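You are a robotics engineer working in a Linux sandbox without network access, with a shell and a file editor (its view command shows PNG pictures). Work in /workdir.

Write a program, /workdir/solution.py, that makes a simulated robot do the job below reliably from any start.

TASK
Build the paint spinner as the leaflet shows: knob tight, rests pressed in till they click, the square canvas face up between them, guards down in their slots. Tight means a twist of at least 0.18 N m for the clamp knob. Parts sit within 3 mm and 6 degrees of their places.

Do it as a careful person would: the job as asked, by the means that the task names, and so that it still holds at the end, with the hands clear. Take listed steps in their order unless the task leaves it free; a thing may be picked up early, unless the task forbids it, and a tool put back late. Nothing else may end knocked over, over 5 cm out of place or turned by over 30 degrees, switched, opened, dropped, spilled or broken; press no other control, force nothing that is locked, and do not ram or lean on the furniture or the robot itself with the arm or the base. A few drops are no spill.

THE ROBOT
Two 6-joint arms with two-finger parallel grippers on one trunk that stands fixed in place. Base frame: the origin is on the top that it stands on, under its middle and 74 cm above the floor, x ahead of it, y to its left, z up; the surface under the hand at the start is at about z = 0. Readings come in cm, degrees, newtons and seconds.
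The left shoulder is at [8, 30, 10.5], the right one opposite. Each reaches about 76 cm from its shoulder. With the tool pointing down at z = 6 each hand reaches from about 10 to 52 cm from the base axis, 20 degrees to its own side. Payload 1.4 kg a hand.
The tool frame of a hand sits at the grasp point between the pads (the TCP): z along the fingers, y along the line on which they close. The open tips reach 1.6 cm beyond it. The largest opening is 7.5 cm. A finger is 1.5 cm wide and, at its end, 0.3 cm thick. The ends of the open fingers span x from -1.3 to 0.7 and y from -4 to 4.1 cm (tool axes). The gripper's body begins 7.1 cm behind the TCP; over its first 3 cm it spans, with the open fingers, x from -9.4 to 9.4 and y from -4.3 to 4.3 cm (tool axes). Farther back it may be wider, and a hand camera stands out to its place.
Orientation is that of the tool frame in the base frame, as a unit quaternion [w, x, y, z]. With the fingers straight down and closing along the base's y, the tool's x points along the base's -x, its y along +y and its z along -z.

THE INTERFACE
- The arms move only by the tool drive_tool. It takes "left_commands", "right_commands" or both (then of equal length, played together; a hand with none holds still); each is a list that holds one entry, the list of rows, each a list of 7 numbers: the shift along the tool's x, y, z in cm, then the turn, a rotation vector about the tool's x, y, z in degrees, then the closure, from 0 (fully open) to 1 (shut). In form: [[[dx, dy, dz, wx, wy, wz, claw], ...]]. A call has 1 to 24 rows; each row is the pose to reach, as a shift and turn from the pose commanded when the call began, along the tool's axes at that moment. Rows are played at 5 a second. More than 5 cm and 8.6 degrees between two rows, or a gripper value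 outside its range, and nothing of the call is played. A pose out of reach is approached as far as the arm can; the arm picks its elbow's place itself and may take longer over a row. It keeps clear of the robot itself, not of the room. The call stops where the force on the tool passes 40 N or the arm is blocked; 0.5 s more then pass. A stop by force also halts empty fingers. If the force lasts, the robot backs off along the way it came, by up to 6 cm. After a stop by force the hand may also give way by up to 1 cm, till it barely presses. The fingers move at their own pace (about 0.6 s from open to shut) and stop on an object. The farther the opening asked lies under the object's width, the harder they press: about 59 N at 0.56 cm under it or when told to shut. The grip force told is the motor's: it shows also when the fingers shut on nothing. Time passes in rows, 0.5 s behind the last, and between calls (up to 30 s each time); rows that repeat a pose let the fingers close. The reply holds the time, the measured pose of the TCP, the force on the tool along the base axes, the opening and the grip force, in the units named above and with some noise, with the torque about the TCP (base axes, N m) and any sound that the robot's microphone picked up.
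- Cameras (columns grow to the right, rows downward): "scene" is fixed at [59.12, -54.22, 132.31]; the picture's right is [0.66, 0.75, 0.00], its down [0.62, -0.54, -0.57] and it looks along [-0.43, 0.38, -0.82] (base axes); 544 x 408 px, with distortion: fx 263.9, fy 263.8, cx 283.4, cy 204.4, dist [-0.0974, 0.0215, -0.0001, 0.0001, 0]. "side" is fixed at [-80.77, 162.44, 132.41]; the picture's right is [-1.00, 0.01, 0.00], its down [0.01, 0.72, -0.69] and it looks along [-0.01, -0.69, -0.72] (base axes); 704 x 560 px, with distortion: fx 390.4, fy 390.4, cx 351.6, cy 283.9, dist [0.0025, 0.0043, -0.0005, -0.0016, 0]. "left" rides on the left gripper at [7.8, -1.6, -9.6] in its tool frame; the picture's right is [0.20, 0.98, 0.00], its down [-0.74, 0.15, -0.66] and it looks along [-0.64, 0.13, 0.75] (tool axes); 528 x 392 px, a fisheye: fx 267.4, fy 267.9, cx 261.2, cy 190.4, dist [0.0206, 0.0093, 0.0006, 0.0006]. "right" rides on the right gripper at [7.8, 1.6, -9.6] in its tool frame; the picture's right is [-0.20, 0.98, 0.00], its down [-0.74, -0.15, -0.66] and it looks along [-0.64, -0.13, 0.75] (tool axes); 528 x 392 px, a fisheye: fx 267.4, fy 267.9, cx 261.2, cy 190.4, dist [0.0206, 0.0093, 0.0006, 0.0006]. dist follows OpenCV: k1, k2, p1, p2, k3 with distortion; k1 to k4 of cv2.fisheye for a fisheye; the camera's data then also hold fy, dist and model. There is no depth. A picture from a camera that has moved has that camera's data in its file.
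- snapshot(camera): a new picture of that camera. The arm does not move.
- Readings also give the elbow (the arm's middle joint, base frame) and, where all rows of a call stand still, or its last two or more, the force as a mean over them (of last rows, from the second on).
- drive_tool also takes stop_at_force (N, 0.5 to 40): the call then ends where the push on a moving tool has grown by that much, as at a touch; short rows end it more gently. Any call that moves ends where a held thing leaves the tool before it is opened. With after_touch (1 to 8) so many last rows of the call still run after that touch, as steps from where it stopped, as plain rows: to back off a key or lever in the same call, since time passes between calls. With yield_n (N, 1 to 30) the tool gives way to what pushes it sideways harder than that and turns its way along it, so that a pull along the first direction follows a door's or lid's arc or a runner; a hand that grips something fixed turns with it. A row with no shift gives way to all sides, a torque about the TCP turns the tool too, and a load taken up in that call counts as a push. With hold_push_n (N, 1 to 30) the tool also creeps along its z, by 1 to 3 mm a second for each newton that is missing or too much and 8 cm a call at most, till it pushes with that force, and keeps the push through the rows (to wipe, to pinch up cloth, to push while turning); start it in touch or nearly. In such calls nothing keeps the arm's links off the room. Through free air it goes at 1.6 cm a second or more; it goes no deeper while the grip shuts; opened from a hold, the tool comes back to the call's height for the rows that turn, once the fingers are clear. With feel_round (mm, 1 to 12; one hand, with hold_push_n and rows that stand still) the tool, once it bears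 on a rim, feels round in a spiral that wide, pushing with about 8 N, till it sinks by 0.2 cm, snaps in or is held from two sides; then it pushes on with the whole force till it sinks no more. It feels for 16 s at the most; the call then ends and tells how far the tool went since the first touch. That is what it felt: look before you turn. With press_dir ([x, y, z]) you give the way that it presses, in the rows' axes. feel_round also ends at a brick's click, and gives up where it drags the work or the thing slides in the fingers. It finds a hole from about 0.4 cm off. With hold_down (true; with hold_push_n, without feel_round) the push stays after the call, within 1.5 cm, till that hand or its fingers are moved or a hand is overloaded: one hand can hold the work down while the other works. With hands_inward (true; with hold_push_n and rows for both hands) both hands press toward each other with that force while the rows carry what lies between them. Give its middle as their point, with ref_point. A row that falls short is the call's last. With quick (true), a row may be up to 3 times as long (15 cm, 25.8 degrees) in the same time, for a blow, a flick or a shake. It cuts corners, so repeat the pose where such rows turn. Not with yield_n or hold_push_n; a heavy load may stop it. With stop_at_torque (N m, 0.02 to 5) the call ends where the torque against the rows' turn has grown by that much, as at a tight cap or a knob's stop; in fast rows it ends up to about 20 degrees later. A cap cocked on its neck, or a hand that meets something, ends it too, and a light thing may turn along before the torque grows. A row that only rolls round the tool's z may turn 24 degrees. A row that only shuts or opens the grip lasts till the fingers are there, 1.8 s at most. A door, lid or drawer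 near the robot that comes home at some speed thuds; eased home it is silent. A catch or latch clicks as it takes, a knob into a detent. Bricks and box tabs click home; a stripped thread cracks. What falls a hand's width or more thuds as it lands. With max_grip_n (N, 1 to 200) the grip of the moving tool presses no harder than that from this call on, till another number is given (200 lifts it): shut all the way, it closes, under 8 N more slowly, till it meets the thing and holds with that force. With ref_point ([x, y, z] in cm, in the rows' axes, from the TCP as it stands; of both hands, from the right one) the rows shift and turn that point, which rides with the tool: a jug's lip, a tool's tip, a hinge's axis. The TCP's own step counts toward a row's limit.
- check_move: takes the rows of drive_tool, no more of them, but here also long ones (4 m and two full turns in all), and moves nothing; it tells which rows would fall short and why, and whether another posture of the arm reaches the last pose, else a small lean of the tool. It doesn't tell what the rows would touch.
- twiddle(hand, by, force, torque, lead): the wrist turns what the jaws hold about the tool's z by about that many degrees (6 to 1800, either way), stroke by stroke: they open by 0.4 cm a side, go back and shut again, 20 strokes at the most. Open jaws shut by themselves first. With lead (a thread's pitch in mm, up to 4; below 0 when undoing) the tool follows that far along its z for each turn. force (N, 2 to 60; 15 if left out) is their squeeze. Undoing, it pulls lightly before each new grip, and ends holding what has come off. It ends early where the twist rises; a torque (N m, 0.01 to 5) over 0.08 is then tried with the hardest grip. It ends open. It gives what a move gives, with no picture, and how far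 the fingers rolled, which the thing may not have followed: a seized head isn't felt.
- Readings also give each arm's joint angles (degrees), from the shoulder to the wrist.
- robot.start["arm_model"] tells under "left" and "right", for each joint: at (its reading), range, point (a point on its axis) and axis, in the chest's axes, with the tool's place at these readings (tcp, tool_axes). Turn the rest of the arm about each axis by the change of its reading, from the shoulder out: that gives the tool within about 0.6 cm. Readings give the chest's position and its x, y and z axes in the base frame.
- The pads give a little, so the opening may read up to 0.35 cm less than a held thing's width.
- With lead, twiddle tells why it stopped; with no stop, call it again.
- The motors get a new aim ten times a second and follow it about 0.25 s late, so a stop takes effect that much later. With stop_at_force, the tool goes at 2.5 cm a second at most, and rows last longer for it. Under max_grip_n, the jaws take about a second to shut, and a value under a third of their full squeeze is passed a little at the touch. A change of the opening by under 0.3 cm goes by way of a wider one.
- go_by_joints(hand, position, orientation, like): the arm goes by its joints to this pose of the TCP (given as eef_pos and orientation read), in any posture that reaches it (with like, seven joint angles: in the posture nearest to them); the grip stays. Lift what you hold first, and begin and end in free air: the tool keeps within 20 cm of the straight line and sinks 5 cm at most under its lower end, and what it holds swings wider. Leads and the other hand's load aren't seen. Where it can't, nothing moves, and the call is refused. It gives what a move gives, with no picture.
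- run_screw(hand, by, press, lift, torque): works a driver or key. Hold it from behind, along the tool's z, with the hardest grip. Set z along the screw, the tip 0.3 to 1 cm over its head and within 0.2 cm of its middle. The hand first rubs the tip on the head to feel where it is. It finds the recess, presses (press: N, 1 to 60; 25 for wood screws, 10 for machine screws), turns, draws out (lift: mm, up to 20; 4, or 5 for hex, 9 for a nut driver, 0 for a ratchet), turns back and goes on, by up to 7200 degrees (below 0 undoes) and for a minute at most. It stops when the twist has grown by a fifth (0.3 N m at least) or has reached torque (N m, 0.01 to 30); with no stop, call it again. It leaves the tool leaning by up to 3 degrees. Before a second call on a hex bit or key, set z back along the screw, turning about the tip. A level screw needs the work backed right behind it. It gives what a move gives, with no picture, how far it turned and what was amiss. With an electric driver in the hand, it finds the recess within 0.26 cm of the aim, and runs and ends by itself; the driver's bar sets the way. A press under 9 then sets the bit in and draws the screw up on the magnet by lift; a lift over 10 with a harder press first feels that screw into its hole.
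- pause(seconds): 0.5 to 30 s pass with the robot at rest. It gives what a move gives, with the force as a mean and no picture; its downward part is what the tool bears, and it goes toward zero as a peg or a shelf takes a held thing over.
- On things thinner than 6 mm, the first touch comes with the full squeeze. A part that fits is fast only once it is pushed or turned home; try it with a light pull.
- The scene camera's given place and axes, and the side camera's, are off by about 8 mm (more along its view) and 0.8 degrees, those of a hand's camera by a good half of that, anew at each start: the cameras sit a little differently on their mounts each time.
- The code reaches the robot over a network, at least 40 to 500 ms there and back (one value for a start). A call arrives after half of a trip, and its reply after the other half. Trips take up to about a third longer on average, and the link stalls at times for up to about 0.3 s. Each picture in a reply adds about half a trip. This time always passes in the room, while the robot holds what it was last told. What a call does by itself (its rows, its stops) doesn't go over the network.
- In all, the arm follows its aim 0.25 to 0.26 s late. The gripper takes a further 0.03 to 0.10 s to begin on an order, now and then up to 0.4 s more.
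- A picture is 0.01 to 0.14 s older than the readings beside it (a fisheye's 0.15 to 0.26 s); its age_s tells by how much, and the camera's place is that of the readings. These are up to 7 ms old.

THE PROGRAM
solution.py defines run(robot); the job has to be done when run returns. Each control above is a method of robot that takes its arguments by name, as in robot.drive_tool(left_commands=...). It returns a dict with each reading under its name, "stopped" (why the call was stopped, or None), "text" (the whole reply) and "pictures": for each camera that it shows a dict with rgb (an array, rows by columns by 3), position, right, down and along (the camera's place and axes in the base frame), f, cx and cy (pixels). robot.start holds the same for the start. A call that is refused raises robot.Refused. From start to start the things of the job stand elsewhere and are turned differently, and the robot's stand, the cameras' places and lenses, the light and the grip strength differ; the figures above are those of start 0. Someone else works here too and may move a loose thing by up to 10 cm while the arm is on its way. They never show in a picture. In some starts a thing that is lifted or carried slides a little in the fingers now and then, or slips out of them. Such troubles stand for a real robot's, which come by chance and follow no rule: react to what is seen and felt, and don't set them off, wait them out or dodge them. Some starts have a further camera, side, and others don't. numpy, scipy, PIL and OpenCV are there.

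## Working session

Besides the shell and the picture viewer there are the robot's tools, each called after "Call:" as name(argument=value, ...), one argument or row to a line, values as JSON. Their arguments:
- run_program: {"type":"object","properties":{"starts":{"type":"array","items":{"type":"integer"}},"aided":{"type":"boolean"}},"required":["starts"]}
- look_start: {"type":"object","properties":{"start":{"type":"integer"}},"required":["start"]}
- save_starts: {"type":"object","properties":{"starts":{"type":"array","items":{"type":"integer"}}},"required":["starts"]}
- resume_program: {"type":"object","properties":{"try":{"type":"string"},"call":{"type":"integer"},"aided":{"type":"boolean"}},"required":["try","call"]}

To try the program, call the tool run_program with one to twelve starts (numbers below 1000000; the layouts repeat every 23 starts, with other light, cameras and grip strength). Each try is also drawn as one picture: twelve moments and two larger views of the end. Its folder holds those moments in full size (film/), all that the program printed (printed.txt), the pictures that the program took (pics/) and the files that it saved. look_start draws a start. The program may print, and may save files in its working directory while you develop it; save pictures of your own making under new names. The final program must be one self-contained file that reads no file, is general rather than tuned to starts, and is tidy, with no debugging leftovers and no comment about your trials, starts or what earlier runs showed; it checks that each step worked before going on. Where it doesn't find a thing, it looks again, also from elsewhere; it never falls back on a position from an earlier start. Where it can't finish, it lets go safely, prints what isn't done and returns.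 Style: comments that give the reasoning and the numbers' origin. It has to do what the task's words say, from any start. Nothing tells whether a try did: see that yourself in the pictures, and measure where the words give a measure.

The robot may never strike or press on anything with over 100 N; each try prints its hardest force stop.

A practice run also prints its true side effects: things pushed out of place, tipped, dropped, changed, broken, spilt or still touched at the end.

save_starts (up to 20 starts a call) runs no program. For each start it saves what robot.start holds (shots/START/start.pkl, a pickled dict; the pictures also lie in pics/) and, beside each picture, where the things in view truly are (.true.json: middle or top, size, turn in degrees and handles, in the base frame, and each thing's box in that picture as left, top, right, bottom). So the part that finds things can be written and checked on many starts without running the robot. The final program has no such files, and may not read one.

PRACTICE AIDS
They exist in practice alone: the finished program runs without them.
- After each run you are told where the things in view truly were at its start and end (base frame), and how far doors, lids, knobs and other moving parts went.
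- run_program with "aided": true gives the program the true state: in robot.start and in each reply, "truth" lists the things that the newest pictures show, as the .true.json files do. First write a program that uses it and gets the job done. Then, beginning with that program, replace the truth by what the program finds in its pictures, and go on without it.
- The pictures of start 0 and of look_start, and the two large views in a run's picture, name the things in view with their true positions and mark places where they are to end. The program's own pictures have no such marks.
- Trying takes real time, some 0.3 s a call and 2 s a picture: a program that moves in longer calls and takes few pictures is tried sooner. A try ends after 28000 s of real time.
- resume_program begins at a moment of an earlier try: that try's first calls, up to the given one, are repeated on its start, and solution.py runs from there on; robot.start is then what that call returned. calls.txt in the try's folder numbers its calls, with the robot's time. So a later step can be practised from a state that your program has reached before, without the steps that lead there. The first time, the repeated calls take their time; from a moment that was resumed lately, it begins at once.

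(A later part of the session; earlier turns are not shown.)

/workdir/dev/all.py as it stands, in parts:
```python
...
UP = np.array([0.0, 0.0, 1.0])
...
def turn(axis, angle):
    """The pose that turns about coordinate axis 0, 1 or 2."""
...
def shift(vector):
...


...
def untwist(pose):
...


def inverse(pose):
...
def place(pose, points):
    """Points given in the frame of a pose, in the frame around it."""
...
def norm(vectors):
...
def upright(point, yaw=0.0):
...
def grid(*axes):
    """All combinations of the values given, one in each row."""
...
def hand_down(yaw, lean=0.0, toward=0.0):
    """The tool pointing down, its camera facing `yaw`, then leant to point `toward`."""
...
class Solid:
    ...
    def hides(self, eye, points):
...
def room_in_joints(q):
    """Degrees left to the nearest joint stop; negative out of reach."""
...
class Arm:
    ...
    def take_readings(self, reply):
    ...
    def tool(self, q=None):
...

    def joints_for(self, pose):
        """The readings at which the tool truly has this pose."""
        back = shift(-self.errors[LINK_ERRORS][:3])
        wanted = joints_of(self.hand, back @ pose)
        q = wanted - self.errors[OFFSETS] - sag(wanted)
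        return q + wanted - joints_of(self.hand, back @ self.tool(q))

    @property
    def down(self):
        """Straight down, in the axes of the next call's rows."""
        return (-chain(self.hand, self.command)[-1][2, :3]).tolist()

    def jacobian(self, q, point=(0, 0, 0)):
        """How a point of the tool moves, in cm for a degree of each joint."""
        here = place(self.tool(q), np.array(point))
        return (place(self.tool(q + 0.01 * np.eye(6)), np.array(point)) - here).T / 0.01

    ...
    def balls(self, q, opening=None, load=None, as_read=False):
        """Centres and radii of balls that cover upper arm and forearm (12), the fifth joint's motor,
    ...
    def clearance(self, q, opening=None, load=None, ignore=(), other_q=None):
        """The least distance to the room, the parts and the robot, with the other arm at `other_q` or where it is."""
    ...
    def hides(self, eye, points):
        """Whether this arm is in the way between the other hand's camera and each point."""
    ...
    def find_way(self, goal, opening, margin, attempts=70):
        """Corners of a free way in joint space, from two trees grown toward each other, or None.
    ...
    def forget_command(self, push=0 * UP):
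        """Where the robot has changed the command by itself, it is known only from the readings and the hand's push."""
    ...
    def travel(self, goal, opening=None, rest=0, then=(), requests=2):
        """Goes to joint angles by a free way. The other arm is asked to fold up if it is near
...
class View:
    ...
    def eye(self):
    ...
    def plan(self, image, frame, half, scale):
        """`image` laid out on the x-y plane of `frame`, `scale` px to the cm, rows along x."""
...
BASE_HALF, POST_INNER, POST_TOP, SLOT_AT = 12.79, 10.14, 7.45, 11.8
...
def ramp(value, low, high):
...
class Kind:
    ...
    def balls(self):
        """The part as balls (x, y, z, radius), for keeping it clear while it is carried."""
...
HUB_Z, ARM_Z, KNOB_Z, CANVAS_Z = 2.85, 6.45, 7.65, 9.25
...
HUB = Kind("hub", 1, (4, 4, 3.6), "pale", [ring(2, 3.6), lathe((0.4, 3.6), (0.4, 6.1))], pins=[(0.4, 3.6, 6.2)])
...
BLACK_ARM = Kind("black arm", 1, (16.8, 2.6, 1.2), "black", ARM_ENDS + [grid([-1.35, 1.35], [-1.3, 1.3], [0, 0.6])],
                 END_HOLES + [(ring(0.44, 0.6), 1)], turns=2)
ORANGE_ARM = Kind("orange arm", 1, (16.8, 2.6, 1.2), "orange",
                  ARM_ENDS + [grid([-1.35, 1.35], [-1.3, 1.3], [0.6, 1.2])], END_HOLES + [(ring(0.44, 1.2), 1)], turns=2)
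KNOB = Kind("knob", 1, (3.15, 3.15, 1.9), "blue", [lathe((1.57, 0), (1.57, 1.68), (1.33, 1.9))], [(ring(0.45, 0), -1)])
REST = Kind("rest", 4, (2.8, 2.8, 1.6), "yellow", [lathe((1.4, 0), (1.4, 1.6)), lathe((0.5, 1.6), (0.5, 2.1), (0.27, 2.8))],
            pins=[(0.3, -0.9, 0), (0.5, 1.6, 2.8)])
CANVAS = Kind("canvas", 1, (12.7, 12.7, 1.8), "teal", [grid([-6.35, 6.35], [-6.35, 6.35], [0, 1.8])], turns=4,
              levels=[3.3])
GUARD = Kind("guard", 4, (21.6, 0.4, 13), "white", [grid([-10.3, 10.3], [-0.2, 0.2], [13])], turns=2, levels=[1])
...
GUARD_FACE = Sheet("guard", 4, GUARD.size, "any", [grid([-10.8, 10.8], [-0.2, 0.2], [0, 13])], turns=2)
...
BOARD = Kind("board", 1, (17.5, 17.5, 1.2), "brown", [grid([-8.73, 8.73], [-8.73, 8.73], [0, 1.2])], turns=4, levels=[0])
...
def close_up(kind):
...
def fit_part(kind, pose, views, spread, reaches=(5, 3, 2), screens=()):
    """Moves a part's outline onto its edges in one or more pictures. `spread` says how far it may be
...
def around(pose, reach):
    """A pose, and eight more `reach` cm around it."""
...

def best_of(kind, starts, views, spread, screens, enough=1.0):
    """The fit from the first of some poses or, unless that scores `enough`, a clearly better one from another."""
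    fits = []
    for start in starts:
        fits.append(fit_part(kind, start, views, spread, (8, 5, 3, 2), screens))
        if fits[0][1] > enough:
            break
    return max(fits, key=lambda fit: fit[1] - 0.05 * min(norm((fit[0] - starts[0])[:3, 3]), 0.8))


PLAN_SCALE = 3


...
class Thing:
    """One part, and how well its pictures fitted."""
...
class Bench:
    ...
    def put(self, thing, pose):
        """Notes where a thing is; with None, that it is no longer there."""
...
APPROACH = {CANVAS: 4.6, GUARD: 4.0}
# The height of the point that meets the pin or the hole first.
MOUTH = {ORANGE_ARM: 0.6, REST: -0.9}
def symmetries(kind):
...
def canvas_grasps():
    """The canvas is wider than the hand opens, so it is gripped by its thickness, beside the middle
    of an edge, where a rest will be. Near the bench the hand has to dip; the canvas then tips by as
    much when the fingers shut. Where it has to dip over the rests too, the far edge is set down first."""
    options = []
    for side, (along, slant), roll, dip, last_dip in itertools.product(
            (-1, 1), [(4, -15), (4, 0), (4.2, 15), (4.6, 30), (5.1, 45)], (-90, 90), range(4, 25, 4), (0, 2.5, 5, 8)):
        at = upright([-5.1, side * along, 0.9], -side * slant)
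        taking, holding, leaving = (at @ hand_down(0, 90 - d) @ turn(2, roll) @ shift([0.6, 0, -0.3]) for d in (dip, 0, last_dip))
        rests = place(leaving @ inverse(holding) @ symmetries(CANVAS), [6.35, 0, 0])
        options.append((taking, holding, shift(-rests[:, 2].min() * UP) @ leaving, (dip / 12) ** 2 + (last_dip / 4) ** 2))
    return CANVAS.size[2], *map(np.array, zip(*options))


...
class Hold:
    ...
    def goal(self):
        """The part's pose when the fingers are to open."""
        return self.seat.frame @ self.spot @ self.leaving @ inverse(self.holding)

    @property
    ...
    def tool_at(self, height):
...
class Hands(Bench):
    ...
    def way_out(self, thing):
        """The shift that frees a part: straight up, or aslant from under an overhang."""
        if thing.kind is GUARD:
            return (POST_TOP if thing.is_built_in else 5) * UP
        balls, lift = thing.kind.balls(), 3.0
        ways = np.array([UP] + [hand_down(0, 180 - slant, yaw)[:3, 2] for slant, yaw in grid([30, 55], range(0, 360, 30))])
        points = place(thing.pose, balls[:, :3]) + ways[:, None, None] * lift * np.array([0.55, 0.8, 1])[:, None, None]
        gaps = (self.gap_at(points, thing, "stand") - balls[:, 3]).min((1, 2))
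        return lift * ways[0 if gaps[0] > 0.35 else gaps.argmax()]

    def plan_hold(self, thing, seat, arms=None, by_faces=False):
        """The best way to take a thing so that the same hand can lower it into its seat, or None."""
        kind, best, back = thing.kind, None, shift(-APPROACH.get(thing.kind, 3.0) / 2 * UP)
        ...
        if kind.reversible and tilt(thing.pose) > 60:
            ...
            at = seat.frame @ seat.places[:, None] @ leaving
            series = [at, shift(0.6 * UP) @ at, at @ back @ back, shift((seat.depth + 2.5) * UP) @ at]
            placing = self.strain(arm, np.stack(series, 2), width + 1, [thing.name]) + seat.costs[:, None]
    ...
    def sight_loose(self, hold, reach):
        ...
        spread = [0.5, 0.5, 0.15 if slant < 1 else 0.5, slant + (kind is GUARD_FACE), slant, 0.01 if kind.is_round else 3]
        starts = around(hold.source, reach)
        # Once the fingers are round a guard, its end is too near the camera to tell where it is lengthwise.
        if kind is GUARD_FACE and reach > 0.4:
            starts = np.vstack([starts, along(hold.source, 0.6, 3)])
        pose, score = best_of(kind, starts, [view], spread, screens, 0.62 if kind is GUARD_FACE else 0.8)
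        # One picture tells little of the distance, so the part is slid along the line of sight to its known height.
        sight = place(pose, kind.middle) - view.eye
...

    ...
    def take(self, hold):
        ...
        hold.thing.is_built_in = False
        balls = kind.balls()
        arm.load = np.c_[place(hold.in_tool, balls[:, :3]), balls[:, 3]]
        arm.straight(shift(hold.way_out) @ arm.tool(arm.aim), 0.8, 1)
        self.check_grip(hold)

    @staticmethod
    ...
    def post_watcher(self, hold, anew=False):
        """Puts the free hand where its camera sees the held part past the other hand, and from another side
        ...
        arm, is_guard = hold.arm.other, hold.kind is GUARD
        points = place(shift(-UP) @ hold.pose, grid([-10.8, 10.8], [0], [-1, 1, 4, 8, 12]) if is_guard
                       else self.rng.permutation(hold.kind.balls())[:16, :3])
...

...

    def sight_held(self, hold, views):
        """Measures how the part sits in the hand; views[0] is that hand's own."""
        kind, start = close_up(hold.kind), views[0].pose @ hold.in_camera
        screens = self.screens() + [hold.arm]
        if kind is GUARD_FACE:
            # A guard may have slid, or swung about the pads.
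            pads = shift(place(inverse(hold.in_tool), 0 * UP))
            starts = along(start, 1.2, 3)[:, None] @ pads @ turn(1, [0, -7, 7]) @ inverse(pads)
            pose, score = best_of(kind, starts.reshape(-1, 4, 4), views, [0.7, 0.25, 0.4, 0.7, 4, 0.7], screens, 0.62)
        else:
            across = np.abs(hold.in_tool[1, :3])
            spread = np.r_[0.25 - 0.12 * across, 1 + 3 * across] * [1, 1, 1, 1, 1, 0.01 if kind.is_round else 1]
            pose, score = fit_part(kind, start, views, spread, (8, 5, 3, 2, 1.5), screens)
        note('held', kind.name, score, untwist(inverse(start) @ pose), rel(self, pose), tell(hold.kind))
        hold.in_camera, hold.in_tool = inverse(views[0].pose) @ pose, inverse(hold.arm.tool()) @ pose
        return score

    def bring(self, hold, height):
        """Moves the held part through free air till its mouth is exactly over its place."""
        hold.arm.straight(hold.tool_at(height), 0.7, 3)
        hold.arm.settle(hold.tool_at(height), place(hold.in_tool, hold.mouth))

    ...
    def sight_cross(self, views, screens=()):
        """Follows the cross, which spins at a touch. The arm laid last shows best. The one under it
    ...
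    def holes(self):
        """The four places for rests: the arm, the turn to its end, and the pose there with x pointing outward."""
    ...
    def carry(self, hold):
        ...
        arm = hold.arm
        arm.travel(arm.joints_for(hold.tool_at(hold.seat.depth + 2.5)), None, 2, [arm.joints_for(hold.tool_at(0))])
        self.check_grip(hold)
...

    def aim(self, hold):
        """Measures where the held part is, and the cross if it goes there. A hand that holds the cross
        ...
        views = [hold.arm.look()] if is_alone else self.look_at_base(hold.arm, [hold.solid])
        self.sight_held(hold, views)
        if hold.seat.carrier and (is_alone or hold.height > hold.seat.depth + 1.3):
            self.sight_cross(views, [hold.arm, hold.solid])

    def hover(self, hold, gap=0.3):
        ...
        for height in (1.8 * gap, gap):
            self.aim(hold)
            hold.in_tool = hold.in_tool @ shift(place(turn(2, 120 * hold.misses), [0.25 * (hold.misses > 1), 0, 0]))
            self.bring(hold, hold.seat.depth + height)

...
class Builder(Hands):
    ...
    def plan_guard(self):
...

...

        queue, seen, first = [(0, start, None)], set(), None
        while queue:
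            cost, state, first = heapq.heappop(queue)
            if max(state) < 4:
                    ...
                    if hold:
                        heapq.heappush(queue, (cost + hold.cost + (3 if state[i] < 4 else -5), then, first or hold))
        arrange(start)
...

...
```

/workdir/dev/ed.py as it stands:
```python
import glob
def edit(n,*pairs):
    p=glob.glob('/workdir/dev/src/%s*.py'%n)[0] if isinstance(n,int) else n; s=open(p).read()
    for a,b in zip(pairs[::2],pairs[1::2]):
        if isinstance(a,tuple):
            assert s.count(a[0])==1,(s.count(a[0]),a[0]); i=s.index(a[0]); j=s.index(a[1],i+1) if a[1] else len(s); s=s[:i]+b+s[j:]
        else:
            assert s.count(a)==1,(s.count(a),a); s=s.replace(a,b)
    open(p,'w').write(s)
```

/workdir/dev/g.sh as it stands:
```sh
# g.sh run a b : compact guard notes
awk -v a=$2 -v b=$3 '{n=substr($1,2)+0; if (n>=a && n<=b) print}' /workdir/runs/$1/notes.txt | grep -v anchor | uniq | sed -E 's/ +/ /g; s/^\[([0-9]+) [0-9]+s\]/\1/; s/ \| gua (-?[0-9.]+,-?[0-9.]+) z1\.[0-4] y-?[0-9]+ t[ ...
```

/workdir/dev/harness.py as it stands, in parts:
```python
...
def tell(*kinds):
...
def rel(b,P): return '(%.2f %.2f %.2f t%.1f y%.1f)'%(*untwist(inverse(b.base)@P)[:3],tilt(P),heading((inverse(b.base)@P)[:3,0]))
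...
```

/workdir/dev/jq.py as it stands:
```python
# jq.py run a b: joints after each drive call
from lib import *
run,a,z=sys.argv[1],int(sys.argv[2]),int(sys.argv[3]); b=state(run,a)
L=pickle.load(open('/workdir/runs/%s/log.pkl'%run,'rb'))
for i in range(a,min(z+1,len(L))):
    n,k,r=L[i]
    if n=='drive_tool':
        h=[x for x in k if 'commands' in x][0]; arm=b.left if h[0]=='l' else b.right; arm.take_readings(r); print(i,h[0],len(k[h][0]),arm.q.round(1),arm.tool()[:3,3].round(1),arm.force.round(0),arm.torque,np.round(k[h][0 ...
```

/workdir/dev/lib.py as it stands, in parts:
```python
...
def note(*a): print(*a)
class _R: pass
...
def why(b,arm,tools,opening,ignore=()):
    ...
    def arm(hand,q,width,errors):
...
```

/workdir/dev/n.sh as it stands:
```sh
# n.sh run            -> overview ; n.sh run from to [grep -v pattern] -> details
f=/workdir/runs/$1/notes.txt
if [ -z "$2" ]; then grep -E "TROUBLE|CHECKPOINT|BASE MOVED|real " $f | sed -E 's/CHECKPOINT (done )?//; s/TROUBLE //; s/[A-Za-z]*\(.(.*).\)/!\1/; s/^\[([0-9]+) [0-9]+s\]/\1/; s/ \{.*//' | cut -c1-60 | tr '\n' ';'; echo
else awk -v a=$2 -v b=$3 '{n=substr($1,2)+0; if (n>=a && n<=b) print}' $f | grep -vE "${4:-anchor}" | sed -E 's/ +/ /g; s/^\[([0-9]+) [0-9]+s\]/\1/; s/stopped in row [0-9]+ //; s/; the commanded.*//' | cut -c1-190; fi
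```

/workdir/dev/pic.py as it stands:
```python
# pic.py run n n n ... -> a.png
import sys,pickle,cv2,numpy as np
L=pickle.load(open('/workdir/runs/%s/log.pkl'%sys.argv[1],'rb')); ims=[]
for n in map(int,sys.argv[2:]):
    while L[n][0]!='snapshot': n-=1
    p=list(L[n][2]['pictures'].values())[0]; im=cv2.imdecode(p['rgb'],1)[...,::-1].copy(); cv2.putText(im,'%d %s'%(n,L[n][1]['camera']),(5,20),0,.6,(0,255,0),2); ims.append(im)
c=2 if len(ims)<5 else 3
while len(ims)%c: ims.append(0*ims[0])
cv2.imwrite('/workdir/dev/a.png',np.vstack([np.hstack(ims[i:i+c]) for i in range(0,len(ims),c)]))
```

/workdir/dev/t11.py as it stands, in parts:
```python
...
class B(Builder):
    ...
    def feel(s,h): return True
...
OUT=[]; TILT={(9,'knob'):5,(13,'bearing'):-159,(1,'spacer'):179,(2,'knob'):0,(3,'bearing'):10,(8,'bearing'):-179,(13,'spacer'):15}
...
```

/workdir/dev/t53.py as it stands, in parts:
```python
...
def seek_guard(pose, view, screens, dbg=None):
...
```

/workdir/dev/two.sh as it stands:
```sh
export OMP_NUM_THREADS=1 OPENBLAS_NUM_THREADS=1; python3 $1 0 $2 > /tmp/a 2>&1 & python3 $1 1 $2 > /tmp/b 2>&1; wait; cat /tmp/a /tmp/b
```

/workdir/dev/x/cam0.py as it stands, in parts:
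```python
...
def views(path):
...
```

```bash
cd /workdir/dev && python3 - <<'E'
from ed import edit
edit(40,'''def best_of(kind, starts, views, spread, screens, enough=1.0):''','''def best_of(kind, starts, views, spread, screens, enough=1.0, reaches=(8, 5, 3, 2)):''',
'''fit_part(kind, start, views, spread, (8, 5, 3, 2), screens))''','''fit_part(kind, start, views, spread, reaches, screens))''',
'''PLAN_SCALE = 3
''','''def seek_guard(pose, view, screens):
    """Finds a guard that has slid by up to 5 cm or swung by up to 15 degrees in its own plane. With the picture laid
    out on that plane, it is a rectangle with sharp edges round it and none in it. Returns None if too few edges show."""
    frame, axis = pose @ shift(GUARD.middle) @ turn(0, 90), np.arange(-17, 17, 0.2)
    points = grid(axis, axis, [0])
    colours, shown = view.plan(view.smooth, frame, 17, 5)
    shown &= ~np.any([screen.hides(view.eye, place(frame, points)) for screen in screens], 0).reshape(shown.shape)
    edges, swings, merits = [], np.arange(-15, 16, 1.5), []
    for way in np.eye(2, dtype=int):
        slope = norm(ndimage.gaussian_filter(np.log(colours / 64 + 20), [*(1.5 - 0.7 * way), 0], [*way, 0]))
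        crests = ndimage.white_tophat(slope, 1 + 8 * way) * (slope > 0.6 * ndimage.maximum_filter(slope, 1 + 4 * way))
        edges.append(ramp(crests, 0.006, 0.025) * ndimage.binary_erosion(shown, iterations=2))
    for swing in swings:
        out = (np.abs(place(turn(2, -swing), points))[:, :2] - GUARD.size[::2] / 2).T.reshape(2, *shown.shape)
        stencils = [ramp(np.abs(a), 0.45, 0.1) * (b < -0.5) - 0.3 * (out.max(0) < -0.7) for a, b in (out, out[::-1])]
        merit = sum(cv2.filter2D(edge, -1, stencil, borderType=cv2.BORDER_CONSTANT) for edge, stencil in zip(edges, stencils))
        merits.append(np.where(norm(points) < 5, merit.ravel() - 10 * norm(points) - 2 * abs(swing), 0))
    i, j = np.unravel_index(np.argmax(merits), np.shape(merits))
    # A cm of clear edge counts about 10.
    if merits[i][j] > 170:
        return frame @ shift(points[j]) @ turn(2, swings[i]) @ inverse(frame) @ pose


PLAN_SCALE = 3
''')
edit(60,('''    def sight_held(self, hold, views):''','''    def bring('''),'''    def sight_held(self, hold, views):
        """Measures how the part sits in the hand; views[0] is that hand's own. Returns whether it was made out."""
        kind, start = close_up(hold.kind), views[0].pose @ hold.in_camera
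        screens, across = self.screens() + [hold.arm], np.abs(hold.in_tool[1, :3])
        starts, is_found = [start], True
        spread = np.r_[0.25 - 0.12 * across, 1 + 3 * across] * [1, 1, 1, 1, 1, 0.01 if kind.is_round else 1]
        # A large part may have slid out along the fingers, or swung about the pads, and still be held.
        if kind is GUARD_FACE:
            found = seek_guard(start, views[1], screens)
            is_found = found is not None
            starts, spread = ([found], [0.4, 0.25, 0.4, 0.7, 2, 0.7]) if is_found else (starts, spread / 2)
        elif not kind.is_round:
            slides, swings = grid(np.arange(0, SLIDE if kind is CANVAS else 0.1, 0.6), [0, -7, 7]).T
            starts = start @ inverse(hold.in_tool) @ shift(np.outer(slides, UP)) @ turn(1, swings) @ hold.in_tool
        pose, score = best_of(kind, starts, views, spread, screens, 0.62, (8, 5, 3, 2, 1.5))
        note('held', kind.name, score, untwist(inverse(start) @ pose), rel(self, pose), '' if is_found else 'UNSEEN', tell(hold.kind))
        hold.in_camera, hold.in_tool = inverse(views[0].pose) @ pose, inverse(hold.arm.tool()) @ pose
        return is_found and score > 0.25

''',
'''# The height of the point that meets''','''# Room for a part that slides out along the fingers while it is carried.
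SLIDE = 2.0
# The height of the point that meets''',
'''            return (POST_TOP if thing.is_built_in else 5) * UP''','''            return ((POST_TOP - 0.3 if thing.is_built_in else 4.5) + SLIDE) * UP''',
'''shift((seat.depth + 2.5) * UP) @ at]''','''shift(seat.headroom(kind) * UP) @ at]''',
'''hold.tool_at(hold.seat.depth + 2.5))''','''hold.tool_at(hold.seat.headroom(hold.kind)))''',
'''    @property
    def frame(self):''','''    def headroom(self, kind):
        """The height from which a part starts down."""
        return self.depth + (1.5 + SLIDE if kind is GUARD else 2.5)

    @property
    def frame(self):''',
('''        starts = around(hold.source, reach)
''','''        # One picture tells little'''),'''        starts = around(hold.source, reach)
        # The camera looks along a guard, so it cannot tell where that is lengthwise.
        if kind is GUARD_FACE:
            starts, spread[0] = hold.source @ shift(np.outer([0, -reach, reach], [0, 1, 0])), 0.12
        pose, score = best_of(kind, starts, [view], spread, screens, 0.62 if kind is GUARD_FACE else 0.8)
''',
'''        self.sight_held(hold, views)
        if hold.seat.carrier and (is_alone or hold.height > hold.seat.depth + 1.3):
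            self.sight_cross(views, [hold.arm, hold.solid])
''','''        is_seen = self.sight_held(hold, views)
        if hold.seat.carrier and (is_alone or hold.height > hold.seat.depth + 1.3):
            self.sight_cross(views, [hold.arm, hold.solid])
        return is_seen or is_alone
''',
'''            self.aim(hold)
            hold.in_tool =''','''            if not self.aim(hold):
                self.post_watcher(hold, True)
                self.aim(hold)
            hold.in_tool =''',
'''grid([-10.8, 10.8], [0], [-1, 1, 4, 8, 12])''','''grid([-10.8, 10.8], [0], [-2, 0.5, 4, 8, 12])''',
'''        balls = kind.balls()
        arm.load = np.c_[place(hold.in_tool, balls[:, :3]), balls[:, 3]]
''','''        balls = kind.balls()
        arm.load = np.c_[place(hold.in_tool, balls[:, :3]), balls[:, 3]]
        if kind is GUARD:
            arm.load[1::2, 2] += SLIDE
''')
edit(70,'''        queue, seen, first = [(0, start, None)], set(), None
        while queue:
            cost, state, first = heapq.heappop(queue)''','''        queue, seen, first = [(0, start, 0, None)], set(), None
        while queue:
            cost, state, _, first = heapq.heappop(queue)''',''', then, first or hold))''',''', then, len(seen), first or hold))''')
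E
sh g.sh 028_start120 680 760 | grep -v " sight " | head -40
```

```text
680 slide 5.55 (-11.82 -0.21 7.24 t0.8 y-89.5) F1,-2,8 | gua -11.8,0.4 z6.9 y-90 t2
680 lag [0.31 0.46] F1,-2,8 
681 lag [0.15 0.21] F1,-2,4 
682 slide 4.75 (-11.75 -0.73 6.62 t1.8 y-90.2) F1,-3,9 | gua -11.8,0.4 z5.7 y-90 t5
682 lag [0.31 0.83] F1,-3,9 
683 lag [0.2 0.59] F1,-3,6 
688 held guard 0.6 [-1.65 0.14 -0.08 1.01 8.05 0.22] (-11.92 1.29 9.47 t7.4 y-89.7) | gua -11.9,0.8 z8.2 y-90 t7
692 held guard 0.61 [-0.07 -0.02 -0.03 0.02 0.24 0.06] (-11.52 -0.03 8.27 t0.9 y-90.1) | gua -11.4,0.2 z8.3 y-91 t0
697 slide 5.55 (-12.06 -0.01 6.82 t0.5 y-90.0) F2,-2,1 | gua -11.6,0.2 z6.7 y-91 t1
697 lag [-0. -0.06] F2,-2,1 
698 slide 4.75 (-12.03 0.05 5.98 t0.5 y-89.9) F2,-2,1 | gua -11.6,0.2 z5.9 y-91 t1
698 lag [-0.02 -0.12] F2,-2,1 
700 held guard 0.61 [ 0. 0.04 0.11 0.1 -0.19 0.03] (-11.77 -0.16 6.04 t0.4 y-90.1) | gua -11.6,0.2 z5.9 y-91 t1
701 lag [0.05 0.08] F3,-1,1 
703 held guard 0.61 [-0.12 -0.01 0.19 -0.75 0.47 -0.41] (-11.88 -0.01 4.66 t0.8 y-90.2) | gua -11.7,0.3 z4.4 y-91 t1
704 lag [0.14 0.03] F3,-1,1
705 slide -0.25 (-11.82 -0.32 1.39 t0.4 y-89.7) F2,0,8
710 confirm guard 102 0.62 (-11.77 -0.18 1.48 t0.5 y-90.0)
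710 CHECKPOINT done guard 2
710 guards (4, 5, 1, 2) (3, 0, 1, 2) 2
710 == guard 100 left 1.59 [ 0.81 0. -0.59] [-1.95 0. 11.79] 2.6 (0.00 -11.80 1.30 t0.0 y-0.0)
721 gripped 0.33 [-0.08 -0. 0.01 0. -0.07 0. ]
724 TROUBLE OutOfReach('there is no free way for the right arm') 
731 stopped: stopped in row 10 (left hand): the force on the tool changed by as much as was asked; the commanded pose now lies on the row's line, as f
731 slide -0.25 (0.95 32.84 2.11 t3.5 y-1.9) F-3,-1,-2
737 guards (4, 1, 2, 7) (3, 1, 2, 0) 3
737 == guard 103 left 1.6 [ 0.81 0. -0.59] [-1.95 0. 11.79] 2.6 (0.00 -11.80 1.30 t0.0 y-0.0)
743 gripped 0.33 [-0.19 -0. -0.12 -0. 0.03 -0. ]
746 TROUBLE OutOfReach('there is no free way for the right arm') 
751 slide -0.25 (5.38 20.79 0.99 t0.7 y-1.2) F-1,0,2
757 Traceback (most recent call last):
757 real 2492 cpu 218 {'drive_tool': 1882, 'snapshot': 202}
```

```bash
cd /workdir/dev && cat > /tmp/t.py <<'E'
exec(open('lib.py').read())
b=state('028_start120',710); L=pickle.load(open('../runs/028_start120/log.pkl','rb'))
for i in range(706,725):
    if L[i][0]=='drive_tool':
        for a in b.arms: a.take_readings(L[i][2]); a.forget_command()
        print(i,list(L[i][1])[0][:1],b.left.q.round(),b.left.tool()[:3,3].round(),b.right.q.round(),b.right.tool()[:3,3].round())
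r=b.right; print(r.parked,r.clearance(r.q),r.clearance(r.parked),r.caution,b.base[:3,3])
print(why(b,r,r.tool()[None],.5))
E
python3 /tmp/t.py
```

```text
706 l [-44.  -3. 111.  40.  32.  34.] [25.  1. 14.] [138. -29. 136.  73.  70.  75.] [  6. -11.  15.]
707 l [-44.  -3. 111.  40.  32.  34.] [25.  1. 14.] [138. -29. 136.  73.  70.  75.] [  6. -11.  15.]
708 l [-40.  -7. 107.  49.  34.  38.] [26.  4. 17.] [138. -29. 136.  73.  70.  75.] [  6. -11.  15.]
711 l [ -8. -32. 124.  34.   5.  26.] [35. 27. 21.] [138. -29. 136.  73.  70.  75.] [  6. -11.  15.]
712 l [ 11. -31. 135.  26.  12.   6.] [34. 34. 15.] [138. -29. 136.  73.  70.  76.] [  6. -11.  15.]
714 l [  9. -24. 136.  17.   9.   3.] [37. 34. 13.] [138. -29. 136.  73.  70.  76.] [  6. -11.  15.]
715 l [  9. -24. 136.  16.  10.   3.] [37. 33. 13.] [138. -29. 136.  73.  70.  76.] [  6. -11.  15.]
717 l [ 11. -24. 136.  16.  12.   5.] [37. 34. 13.] [138. -29. 136.  73.  70.  76.] [  6. -11.  15.]
718 l [ 11. -24. 136.  17.  13.   4.] [37. 34. 13.] [138. -29. 136.  73.  70.  76.] [  6. -11.  15.]
719 l [ 11. -24. 136.  17.  13.   5.] [37. 34. 13.] [138. -29. 136.  73.  70.  76.] [  6. -11.  15.]
721 l [ 11. -24. 136.  17.  13.   5.] [37. 34. 13.] [138. -29. 136.  73.  70.  76.] [  6. -11.  15.]
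722 l [ 11. -25. 125.  29.  13.   5.] [36. 34. 18.] [138. -29. 136.  73.  70.  76.] [  6. -11.  15.]
723 l [-40.  17.  60.  41. -15. -21.] [46. -1. 32.] [138. -29. 136.  73.  70.  76.] [  6. -11.  15.]
724 l [-63.  40.  37.  72. -44. -52.] [ 35. -11.  22.] [138. -29. 136.  73.  70.  76.] [  6. -11.  15.]
[ -9.4 -25.   90.   80.    0.    0. ] 3.7498816899195795 7.779771703334115 0.3 [37.37  1.03  0.  ]
([('ok', 1), ('joints', 0)], (3.75, 'ok', 'side wall', 0, array([138., -29., 136.,  73.,  70.,  76.])))
```

```bash
cd /workdir/dev && cat >> /tmp/t.py <<'E'
b.put([t for t in b.things if t.name=='guard 100'][0],None)
H=shift([-1.95,0,11.79])@hand_down(0,54); bl=GUARD.balls(); b.left.load=np.c_[place(inverse(H),bl[:,:3]),bl[:,3]]; b.left.coarse=[None]
for m,a in ((2.5,60),(1.2,150),(.4,400)):
    t=time.time(); w=r.find_way(r.parked,None,m,a); print(m,w and np.array(w).round(),time.time()-t)
class Hd: pass
h=Hd(); h.arm=b.left; h.kind=GUARD; h.pose=b.left.tool()@inverse(H); h.goal=shift(-8.6*UP)@h.pose
def tr(goal,*a):
    print('goal',goal.round(),r.tool(goal)[:3,3],r.clearance(goal,.5))
    for m,a in ((2.5,60),(1.2,150),(.4,400)):
        t=time.time(); w=r.find_way(goal,.5,m,a); print(m,w and np.array(w).round(),time.time()-t)
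r.travel=tr
for _ in range(3): b.post_watcher(h)
E
python3 /tmp/t.py | tail -n +15
```

```text
[ -9.4 -25.   90.   80.    0.    0. ] 3.7498816899195795 7.779771703334115 0.3 [37.37  1.03  0.  ]
([('ok', 1), ('joints', 0)], (3.75, 'ok', 'side wall', 0, array([138., -29., 136.,  73.,  70.,  76.])))
2.5 None 1.4359617233276367
1.2 None 3.5844240188598633
0.4 [[138. -29. 136.  73.  70.  76.]
 [139. -33. 136.  75.  73.  75.]
 [ 47. -34.  97.  86.  50.  76.]
 [ -9. -25.  90.  80.   0.   0.]] 3.942263126373291
goal [-24. -11. 137.  45. -71.  68.] [ 31.34 -22.44  18.12] 3.285816235067733
2.5 None 3.0688443183898926
1.2 None 8.083463907241821
0.4 None 23.974987983703613
goal [ -8.  11.  64.  81. -37. -90.] [ 44.01 -28.53  26.99] 6.8624799932994
2.5 None 3.151524305343628
1.2 None 9.143059968948364
0.4 None 23.88539457321167
goal [ -9.  23.  64.  82. -35. 110.] [ 48.91 -23.2   23.45] 7.698841329398594
2.5 None 3.4666707515716553
1.2 None 9.674828290939331
0.4 [[138. -29. 136.  73.  70.  76.]
 [135. -35. 111.  86.  85. 108.]
 [ 87. -20.  56.  58.  86. 116.]
 [  4. -23.  76.  69.  53. 116.]
 [ -9.  23.  64.  82. -35. 110.]] 11.970052003860474
```

```bash
cd /workdir/dev && python3 - <<'E'
from ed import edit
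edit(50,'''        q = q[room_in_joints(q) > 3][:900]''','''        # Turned farther back than sideways, the arm may be shut in by the other one.
        q = q[(room_in_joints(q) > 3) & (np.abs(q[:, 0]) < 105)][:900]''')
edit(60,'''        if merit.argmax():
            arm.travel(q[merit.argmax()], 0.5, 3)
''','''        for best in np.argsort(-merit)[:2]:
            with contextlib.suppress(OutOfReach):
                return best and arm.travel(q[best], 0.5, 3)
''')
E
sh n.sh 028_start131; sh n.sh 028_start131 575 640 | grep -v "cross \|lower " | head -40; cat t11.py
```

```text
95 survey;123 lower bearing;159 spacer;201 upper bearing;230 hub;265 black arm;297 orange arm;381 knob;445 rest 1;507 rest 2;564 rest 3;612 rest 4;657 !stopped in row 6 (right hand): the held thing left the ;772 !no canvas is to be seen ;863 !no canvas is to be seen ;875 real 2590 cpu 177;
584 == rest 118 right 0.15 [-0.1 0. -0.99] [-0.24 0. 2.01] 5.0 (3.63 -5.81 7.65 t0.0 y77.4)
586 sight rest 0.81 [ 0.11 -0.08 0.11]
588 sight rest 0.84 [0.08 0.18 0.12]
592 sight rest 0.83 [-0.07 -0.08 0.08]
593 gripped 2.66 [-0.01 0. 0.07 0. -0.49 0. ]
597 held rest 0.69 [-0.02 -0.01 -0.12 -0.05 -0.13 0. ] (3.50 -5.89 11.07 t0.1 y77.8) | res -6.0,-3.5 z6.8 y138 t0 | res 3.5,-6.0 z10.0 y-148 t1 | res 6.0,3.7 z6.8 y-44 t0
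599 held rest 0.83 [-0. 0.01 -0. -0.1 0.72 0. ] (3.56 -5.68 8.87 t0.7 y76.0) | res -6.0,-3.5 z6.8 y138 t0 | res 3.5,-5.8 z7.9 y-150 t1 | res 6.0,3.7 z6.8 y-44 t1
601 slide 0.8 (3.77 -5.66 8.45 t0.2 y77.6) F1,0,6 M-0.06 w2.66 | res -5.9,-3.6 z6.8 y138 t1 | res 3.8,-5.6 z7.5 y-148 t1 | res 6.0,3.6 z6.7 y-44 t1
602 bear 7 ('F-3,6,8 M0.02 w2.65', array([-0.11, 0. , -0.35])) ('F-2,0,7 M0.01 w2.66', array([-0.03, -0.08, -0.33])) | ora 0.1,0.0 z6.4 y31 t0 | res -5.9,-3.5 z6.8 y138 t0 | res 3.8,-5.8 z7.
603 stopped: (right hand): it sank and bears again, or is held from two sides
603 text: the right tool went since the first touch: [0.03, -0.08, -0.41]
603 text: heard: snap
603 felt -0.29 F0,0,8 M-0.01 w2.66 | res -5.9,-3.6 z6.8 y138 t0 | res 3.8,-5.9 z6.9 y-148 t1 | res 6.1,3.5 z6.7 y-44 t0
604 bear 11 ('F-4,7,16 M-0.06 w2.65', array([-0.1 , 0.07, -0.53])) ('F-1,1,11 M-0.01 w2.66', array([-0.04, 0.1 , -0.27])) | ora 0.1,-0.1 z6.5 y30 t0 | res -5.9,-3.6 z6.8 y137 t0 | res 3.8,-5
605 bear 0 ('F-2,4,2 M-0.02 w2.65', array([ 0.11, -0.04, 0.42])) ('F-4,0,1 M0.03 w2.66', array([ 0.02, -0.06, 0.19])) | ora 0.1,0.0 z6.4 y30 t1 | res -5.9,-3.6 z6.8 y137 t1 | res 3.8,-5.9 z6
612 confirm rest 118 0.93 (3.78 -5.88 7.57 t0.1 y-56.6) | res -5.9,-3.6 z6.8 y137 t0 | res 3.8,-5.9 z6.8 y-148 t0 | res 6.1,3.5 z6.8 y-44 t0
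612 CHECKPOINT done rest 4
612 canvas [(inf, -40), (inf, -30), (inf, -20), (np.float64(6.651034321879668), -10), (np.float64(7.497588931298927), 0), (np.float64(6.530748081785375), 10), (np.float64(7.818927964543813),
623 == canvas 104 right 6.05 [ 0.98 0. -0.21] [-5.39 3.4 0.96] 2.9 (0.04 0.03 9.80 t5.0 y-19.5)
626 sight canvas 0.61 [ 0.51 0.56 -0.07]
629 sight canvas 0.37 [ 0.19 -0.42 0.07]
631 sight canvas 0.51 [-0.07 -0.03 0.02]
633 gripped 1.75 [ 0.21 -0. 0.02 0. -2.21 -0. ]
640 held canvas 0.72 [-0.19 -0.13 0.02 0.22 -0.55 -1.28] (-0.40 -0.26 13.34 t3.7 y-20.0) | can -0.4,-0.2 z13.0 y-110 t4
# whole job on a kinematic stand-in from true layouts: tests planning only. usage: t11.py part(0/1) [list]
import sys,json; sys.path.insert(0,'dev')
import lib
from lib import *
class Fake:
    Refused=ZeroDivisionError
    def __init__(s,n):
        s.start=pickle.load(open(f'shots/{n}/start.pkl','rb')); s.r={k:v for k,v in s.start.items() if k!='pictures'}; s.r['text']='click'
        s.T={h:chain(h,Arm(s,h,{}).q)[-1] for h in SIDE}; s.minw={h:0 for h in SIDE}; s.strokes=0; s.calls=0
    def drive_tool(s,**k):
        s.r['stopped']=None; s.calls+=1
        for h in SIDE:
            if h+'_commands' in k:
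                r=np.array(k[h+'_commands'][0][-1]); s.T[h]=s.T[h]@twist(r[:6]); q=joints_of(h,s.T[h]); g=-SIDE[h]
                s.r.update({h+'_joint angles':[g*q[0],q[1],0,q[2],q[3],90+g*q[4],g*q[5]],h+'_eef_pos':s.T[h][:3,3],h+'_grip_width':max(s.minw[h],7.5*(1-r[6]))}); s.r['time']+=len(k[h+'_commands'][0])/5+.8
                s.r[h+'_wrist_torque']=[0,0,.5*(s.strokes>3)]
        if 'stop_at_torque' in k:
            s.strokes+=1
            if s.strokes>3: s.r['stopped']='torque'
        return dict(s.r)
class B(Builder):
    first={SPACER:shift([18,-8,0]),BEARING:shift([18,-8,0])}
    def sight_loose(s,h,r): s.robot.minw[h.arm.hand]=h.width-.1; s.robot.r['time']+=.5
    def look_at_base(s,*a): s.robot.r['time']+=1.5; return []
    def aim(s,*a): s.robot.r['time']+=1.5
    def sight_cross(s,*a): pass
    def fit_built(s,t,p,*a): return p,1
    def look_again(s,*a): pass
    def find(s,k):
        if not s.loose(k): t=Thing(k,s.first[k],1); s.put(t,t.pose)
        t=min(s.loose(k),key=lambda t:tilt(t.pose))
        if t.times_moved and tilt(t.pose)<50: s.put(t,shift(s.ground_under(t.middle)*k.is_round*UP)@flattened(t.pose))
        0; s.first=dict(s.first); s.first[k]=t.pose; return t
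    def grip_cross(s,arm,*a): s.robot.minw[arm.hand]=2.7; super().grip_cross(arm,*a)
    def free_helper(s):
        super().free_helper(); s.robot.minw={h:0 for h in SIDE}
    def feel(s,h): return True
def scene(s):
    r=Fake(s); b=B(r); T={}
    for f in glob.glob(f'shots/{s}/**/*.true.json',recursive=True):
        J=json.load(open(f))
        for t in (J if isinstance(J,list) else [v for v in J.values() if isinstance(v,list)][0]):
            if t not in T.setdefault(t['name'],[]) and all(u['centre']!=t['centre'] for u in T[t['name']]): T[t['name']].append(t)
    t=T['spinner base'][0]; b.base=upright([*t['centre'][:2],0],t['yaw']+90); b.add_base(); b.set_wall(min(b.wall_y,b.base[1,3]-49))
    b.raise_hands()
    del b.solids['unseen']; b.solids['leaflets']=Solid.spanning([0,b.wall_y+20,-1],[25,b.wall_y+66,32],shift([b.base[0,3]+15,0,0])@turn(1,25))
    b.solids["clutter"] = Solid.spanning([-200, -200, -50], [200, 200, 2.2])
    for k in KINDS:
        for t in T.get(TN.get(k.name,'spinner parts board'),[]):
            th=Thing(k,true_pose({'W':np.eye(4)},k,t),1); th.tilt=t['tilt']; b.put(th,th.pose)
            if t['tilt']>8 and k.is_round:
                y=TILT.get((s%23,k.name)); print(s,k.name,t) if y is None else b.put(th,upright(t['centre'],y)@turn(1,min(t['tilt'],180-t['tilt']))@shift(-k.middle))
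    b.add_supports(); b.narrow_view={}
    for arm in b.arms:
        b.narrow_view[arm] = View(r.start["pictures"][arm.hand], arm, arm.q); b.narrow_view[arm].clear = b.narrow_view[arm].clear_of_hand(0.5)
    return b
OUT=[]; TILT={(9,'knob'):5,(13,'bearing'):-159,(1,'spacer'):179,(2,'knob'):0,(3,'bearing'):10,(8,'bearing'):-179,(13,'spacer'):15}
class REC: last_truth=[]
lib.REC=REC
def nt(*a):
    if a[0]=='==': OUT.append('%s%.0f'%(a[2][0],a[3])+'D'*(a[-1] is None))
    elif a[0]=='TROUBLE': OUT.append('!'+a[1][9:-2])
    elif a[0]=='guards' and min(a[1])>3: OUT.append(''.join('FLNR....'[i] for i in a[2])+str(a[3]))
    elif a[0]=='steady': OUT.append("(%d,%d)"%(a[1],a[3]))
lib.note=nt; lib.rel=lib.tell=lib.sense=lambda *a:''
if __name__=='__main__':
  S=eval(sys.argv[2]) if len(sys.argv)>2 else range(23)
  for s in list(S)[int(sys.argv[1])::2]:
    b=scene(s); OUT.clear(); T0=time.time()
    steps=b.steps(); import os
    if os.environ.get('G'):
        steps=steps[12:]
        for t in list(b.things):
            if t.kind not in (GUARD,BOARD): b.put(t,None)
        c=Thing(CANVAS,None,1); c.is_built_in=True; b.put(c,b.base@upright(CANVAS_Z*UP,20))
    for name,plan,fin in steps[:int(os.environ.get('N',99))]:
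        OUT.append(name.split()[-1 if 'bear' in name else 0][:3].upper()); t0=time.time()
        try: b.install(plan,fin)
        except Exception as e:
            import traceback; OUT.append('FAILED '+(repr(e) if isinstance(e,Trouble) else traceback.format_exc()[-700:])); break
        if time.time()-t0>15: OUT.append('[%ds]'%(time.time()-t0))
    print(s,*OUT,'| cpu',round(time.time()-T0),'sim',round(b.robot.r['time']),flush=True)
```

```bash
cd /workdir/dev && sh n.sh 028_start131 640 660 | grep -v "cross \|lower " | head -20; python3 jq.py 028_start131 646 657 | cut -c1-200; python3 pic.py 028_start131 640 644; grep -h "== canvas" ../runs/02[458]*/notes.txt | awk '{print $6,$7,$(NF-1)}' | tr '\n' ';'
```

```text
640 held canvas 0.72 [-0.19 -0.13 0.02 0.22 -0.55 -1.28] (-0.40 -0.26 13.34 t3.7 y-20.0) | can -0.4,-0.2 z13.0 y-110 t4
645 held canvas 0.73 [ 0.11 -0.29 0.1 0.07 -0.38 -0.11] (-0.19 0.09 11.62 t5.0 y-20.1) | can -0.1,0.1 z11.0 y-110 t5
647 slide -0.15 (-0.11 -0.17 9.72 t5.3 y-20.1) F-1,0,1 M0.02 w1.75 | can 0.0,0.0 z9.2 y-110 t5
653 confirm canvas 104 0.21 (-0.78 0.25 9.04 t2.8 y-16.2) | can -0.2,0.2 z9.2 y-107 t1
657 stopped: (right hand): the held thing left the tool
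657 TROUBLE Lost('(right hand): the held thing left the tool
646 r 7 [ 46.3  -9.4 166.5 -56.8  61.4 -77.4] [ 34.4 -24.3  12.6] [0. 1. 0.] [-0.02  0.07 -0.03] [ 0.1  0.2  0.1 -0.1 -0.3  0.7]
647 r 9 [ 46.1  -3.2 168.  -64.5  61.5 -77.2] [ 34.5 -24.4  11. ] [-1.  0.  1.] [-0.05  0.03  0.02] [ 0.2  1.6 -0.   0.2  0.7 -0. ]
648 r 2 [ 46.2  -2.4 168.  -65.6  61.6 -77.2] [ 34.5 -24.3  10.9] [-1. -0.  1.] [-0.01  0.06  0.04] [ 0. -0.  0. -0.  0.  0.]
649 r 7 [ 46.5   1.2 168.6 -71.7  62.5 -77.2] [ 34.4 -24.3  10.5] [-1. -2.  4.] [0.26 0.32 0.19] [ 0.1  0.9  0.1 -0.   0.  -0. ]
650 r 2 [ 46.3   1.2 168.6 -71.8  62.3 -77.2] [ 34.4 -24.3  10.5] [1. 0. 4.] [ 0.17  0.18 -0.11] [ 0.  0. -0. -0. -0. -0.]
651 r 10 [ 59.   -9.  169.7 -52.7  73.6 -68.1] [ 30.2 -22.8  10.9] [ 2.  0. -2.] [ 0.06  0.01 -0.03] [-0.2  0.  -4.5 -0.7  0.   0.1]
654 r 13 [ 51.6 -25.  140.3  24.   64.7 -77.6] [ 32.4 -23.8  20.4] [-0.  1. -2.] [ 0.08 -0.02 -0.04] [ -0.7  -9.8   1.7 -14.9   1.6 -37.9]
656 r 20 [  8.4 -16.9 109.4  49.1  22.2  12.1] [ 35.3 -31.3  19.1] [-6. -8.  3.] [-1.14  0.48  0.03] [  1.2  -0.9   6.1 -37.6   4.1 123.5]
657 r 20 [ -0.5 -15.1 102.9  50.2   0.9  39.1] [ 37.7 -27.9  21.8] [1. 0. 2.] [ 0.   -0.01  0.01] [ -8.6 -10.6   1.    5.6  32.3 120.7]
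right 5.68 t2.5;right 4.22 t2.5;right 4.48 t2.5;right 4.56 t2.5;right 5.06 t2.5;right 4.48 t2.5;right 5.93 t2.5;right 7.22 t5.0;right 3.96 t2.5;right 4.77 t2.5;right 4.39 t2.5;right 6.03 t5.0;right 6.38 t5.0;right 6.05 t5.0;right 5.56 t2.5;right 4.71 t2.5;
```

View /workdir/dev/a.png

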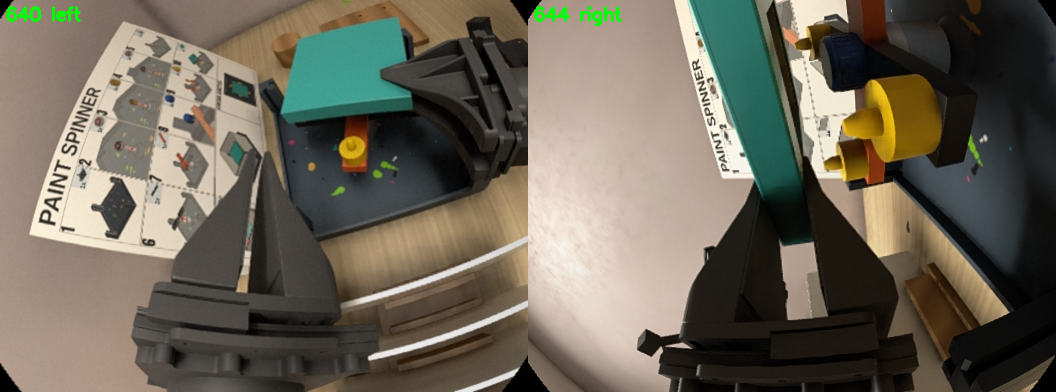

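```bash
cd /workdir/dev && python3 - <<'E'
from ed import edit
edit(60,'''        rests = place(leaving @ inverse(holding) @ symmetries(CANVAS), [6.35, 0, 0])
        options.append((taking, holding, shift(-rests[:, 2].min() * UP) @ leaving, (dip / 12) ** 2 + (last_dip / 4) ** 2))''',
'''        options.append((taking, holding, leaving, (dip / 12) ** 2 + (last_dip / 4) ** 2))''',
'''        """The part's pose when the fingers are to open."""
        return self.seat.frame @ self.spot @ self.leaving @ inverse(self.holding)
''','''        """The part's pose when the fingers are to open. If it is tipped, its lowest edge is on the seat."""
        tipped = self.leaving @ inverse(self.holding)
        return self.seat.frame @ self.spot @ shift(np.abs(tipped[2, :2] * self.kind.size[:2]).max() / 2 * UP - tipped[2, 3] * UP) @ tipped
''')
edit('t11.py',"    def aim(s,*a): s.robot.r['time']+=1.5","    def aim(s,*a): s.robot.r['time']+=1.5; return True",
"    def feel(s,h): return True","    def feel(s,h,*a): return True",
"""    for name,plan,fin in steps[:int""","""    if os.environ.get('C'):
        steps=steps[11:]
        for t in list(b.things):
            if t.kind not in (GUARD,BOARD,CANVAS): b.put(t,None)
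        def add(k,P): c=Thing(k,None,1); c.is_built_in=True; b.put(c,P)
        for k,z,y in ((HUB,HUB_Z,0),(BLACK_ARM,ARM_Z,33),(ORANGE_ARM,ARM_Z,123),(KNOB,KNOB_Z,0)): add(k,b.base@upright(z*UP,y))
        for h in b.holes(): add(REST,h[2])
    for name,plan,fin in steps[:int""",
"""    elif a[0]=='steady'""","""    elif a[0]=='canvas': OUT.append(' '.join('%.1f'%c for c,_ in a[1]))
    elif a[0]=='steady'""")
E
cd .. && C=1 N=1 sh dev/two.sh dev/t11.py 'range(23)' | sort -n
```

```text
                                                                           ^^^
                                                                           ^^^
         ~~~~~~~~~^^^^^^^^^^
         ~~~~~~~~~^^^^^^^^^^
    note('TROUBLE', repr(trouble), '' if isinstance(trouble, Trouble) else _tb.format_exc())
    note('TROUBLE', repr(trouble), '' if isinstance(trouble, Trouble) else _tb.format_exc())
    raise LinAlgError("SVD did not converge in Linear Least Squares")
    raise LinAlgError("SVD did not converge in Linear Least Squares")
    try: b.install(plan,fin)
    try: b.install(plan,fin)
  File "/workdir/dev/all.py", line 2140, in install
  File "/workdir/dev/all.py", line 2140, in install
  File "/workdir/dev/t11.py", line 86, in <module>
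  File "/workdir/dev/t11.py", line 86, in <module>
 ** On entry to DLASCL parameter number  4 had an illegal value
 ** On entry to DLASCL parameter number  4 had an illegal value
 ** On entry to DLASCL parameter number  4 had an illegal value
 ** On entry to DLASCL parameter number  4 had an illegal value
 | cpu 7 sim 73
 | cpu 8 sim 65
During handling of the above exception, another exception occurred:
During handling of the above exception, another exception occurred:
NameError: name '_tb' is not defined
NameError: name '_tb' is not defined
Traceback (most recent call last):
Traceback (most recent call last):
numpy.linalg.LinAlgError: SVD did not converge in Linear Least Squares
numpy.linalg.LinAlgError: SVD did not converge in Linear Least Squares
1 CAN inf inf inf inf 5.7 5.7 5.4 7.8 8.2 r5 | cpu 9 sim 92
2 CAN inf inf inf inf inf 7.4 5.3 inf inf r5 | cpu 8 sim 106
3 CAN 6.5 7.4 6.6 7.6 6.1 3.5 3.3 4.1 4.3 r3 | cpu 8 sim 95
4 CAN 9.1 inf inf 5.3 4.0 3.3 3.5 6.2 7.4 r3 | cpu 8 sim 107
5 CAN 8.6 8.0 8.9 4.5 3.3 3.4 3.4 6.1 inf r3 | cpu 8 sim 83
6 CAN 6.4 7.2 7.6 7.5 5.0 4.0 3.4 3.3 5.7 r3 | cpu 8 sim 105
7 CAN inf inf inf inf 5.3 3.7 4.0 4.7 6.8 r3 | cpu 8 sim 101
8 CAN 7.0 9.5 9.9 8.5 4.2 3.3 3.6 4.3 5.1 r3 | cpu 9 sim 107
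9 CAN 4.0 6.8 6.8 4.5 3.7 3.1 3.0 5.6 6.9 r3 | cpu 8 sim 102
10 CAN 6.8 8.6 7.7 4.0 2.9 3.2 3.1 5.3 6.6 r3 | cpu 8 sim 72
11 CAN inf inf inf inf 7.3 5.9 4.7 5.3 inf r4 | cpu 7 sim 108
12 CAN 6.7 5.9 6.1 6.0 5.6 5.5 4.5 4.4 7.8 r4 | cpu 11 sim 102
12 bearing {'name': 'ball bearing', 'centre': [14.0, 10.4, 1.2], 'size': [2.6, 2.6, 0.8], 'yaw': 26.0, 'tilt': 51, 'foot_top_z': [-0.2, 2.7]}
13 CAN 7.1 6.7 inf inf inf 5.0 3.7 3.2 5.5 r3 | cpu 8 sim 96
14 CAN inf inf inf inf 7.3 5.9 4.7 5.4 inf r4 | cpu 7 sim 104
15 CAN 7.5 inf inf inf 4.1 3.3 3.7 5.0 6.0 r3 | cpu 9 sim 107
17 CAN 7.5 inf inf inf 4.1 3.3 3.7 5.0 6.0 r3 | cpu 9 sim 107
18 CAN inf inf inf inf 3.6 3.7 5.8 6.9 8.4 r4 | cpu 8 sim 68
19 CAN 7.9 10.2 10.2 inf 4.3 3.3 3.3 4.1 5.4 r3 | cpu 8 sim 97
20 CAN 9.6 7.8 9.1 9.3 4.3 3.4 3.9 5.8 7.3 r3 | cpu 8 sim 93
21 CAN 7.1 inf inf inf 3.9 3.3 3.4 3.1 5.6 r3 | cpu 8 sim 101
22 CAN inf inf inf inf inf 9.1 5.0 4.7 5.7 r4 | cpu 9 sim 93
```

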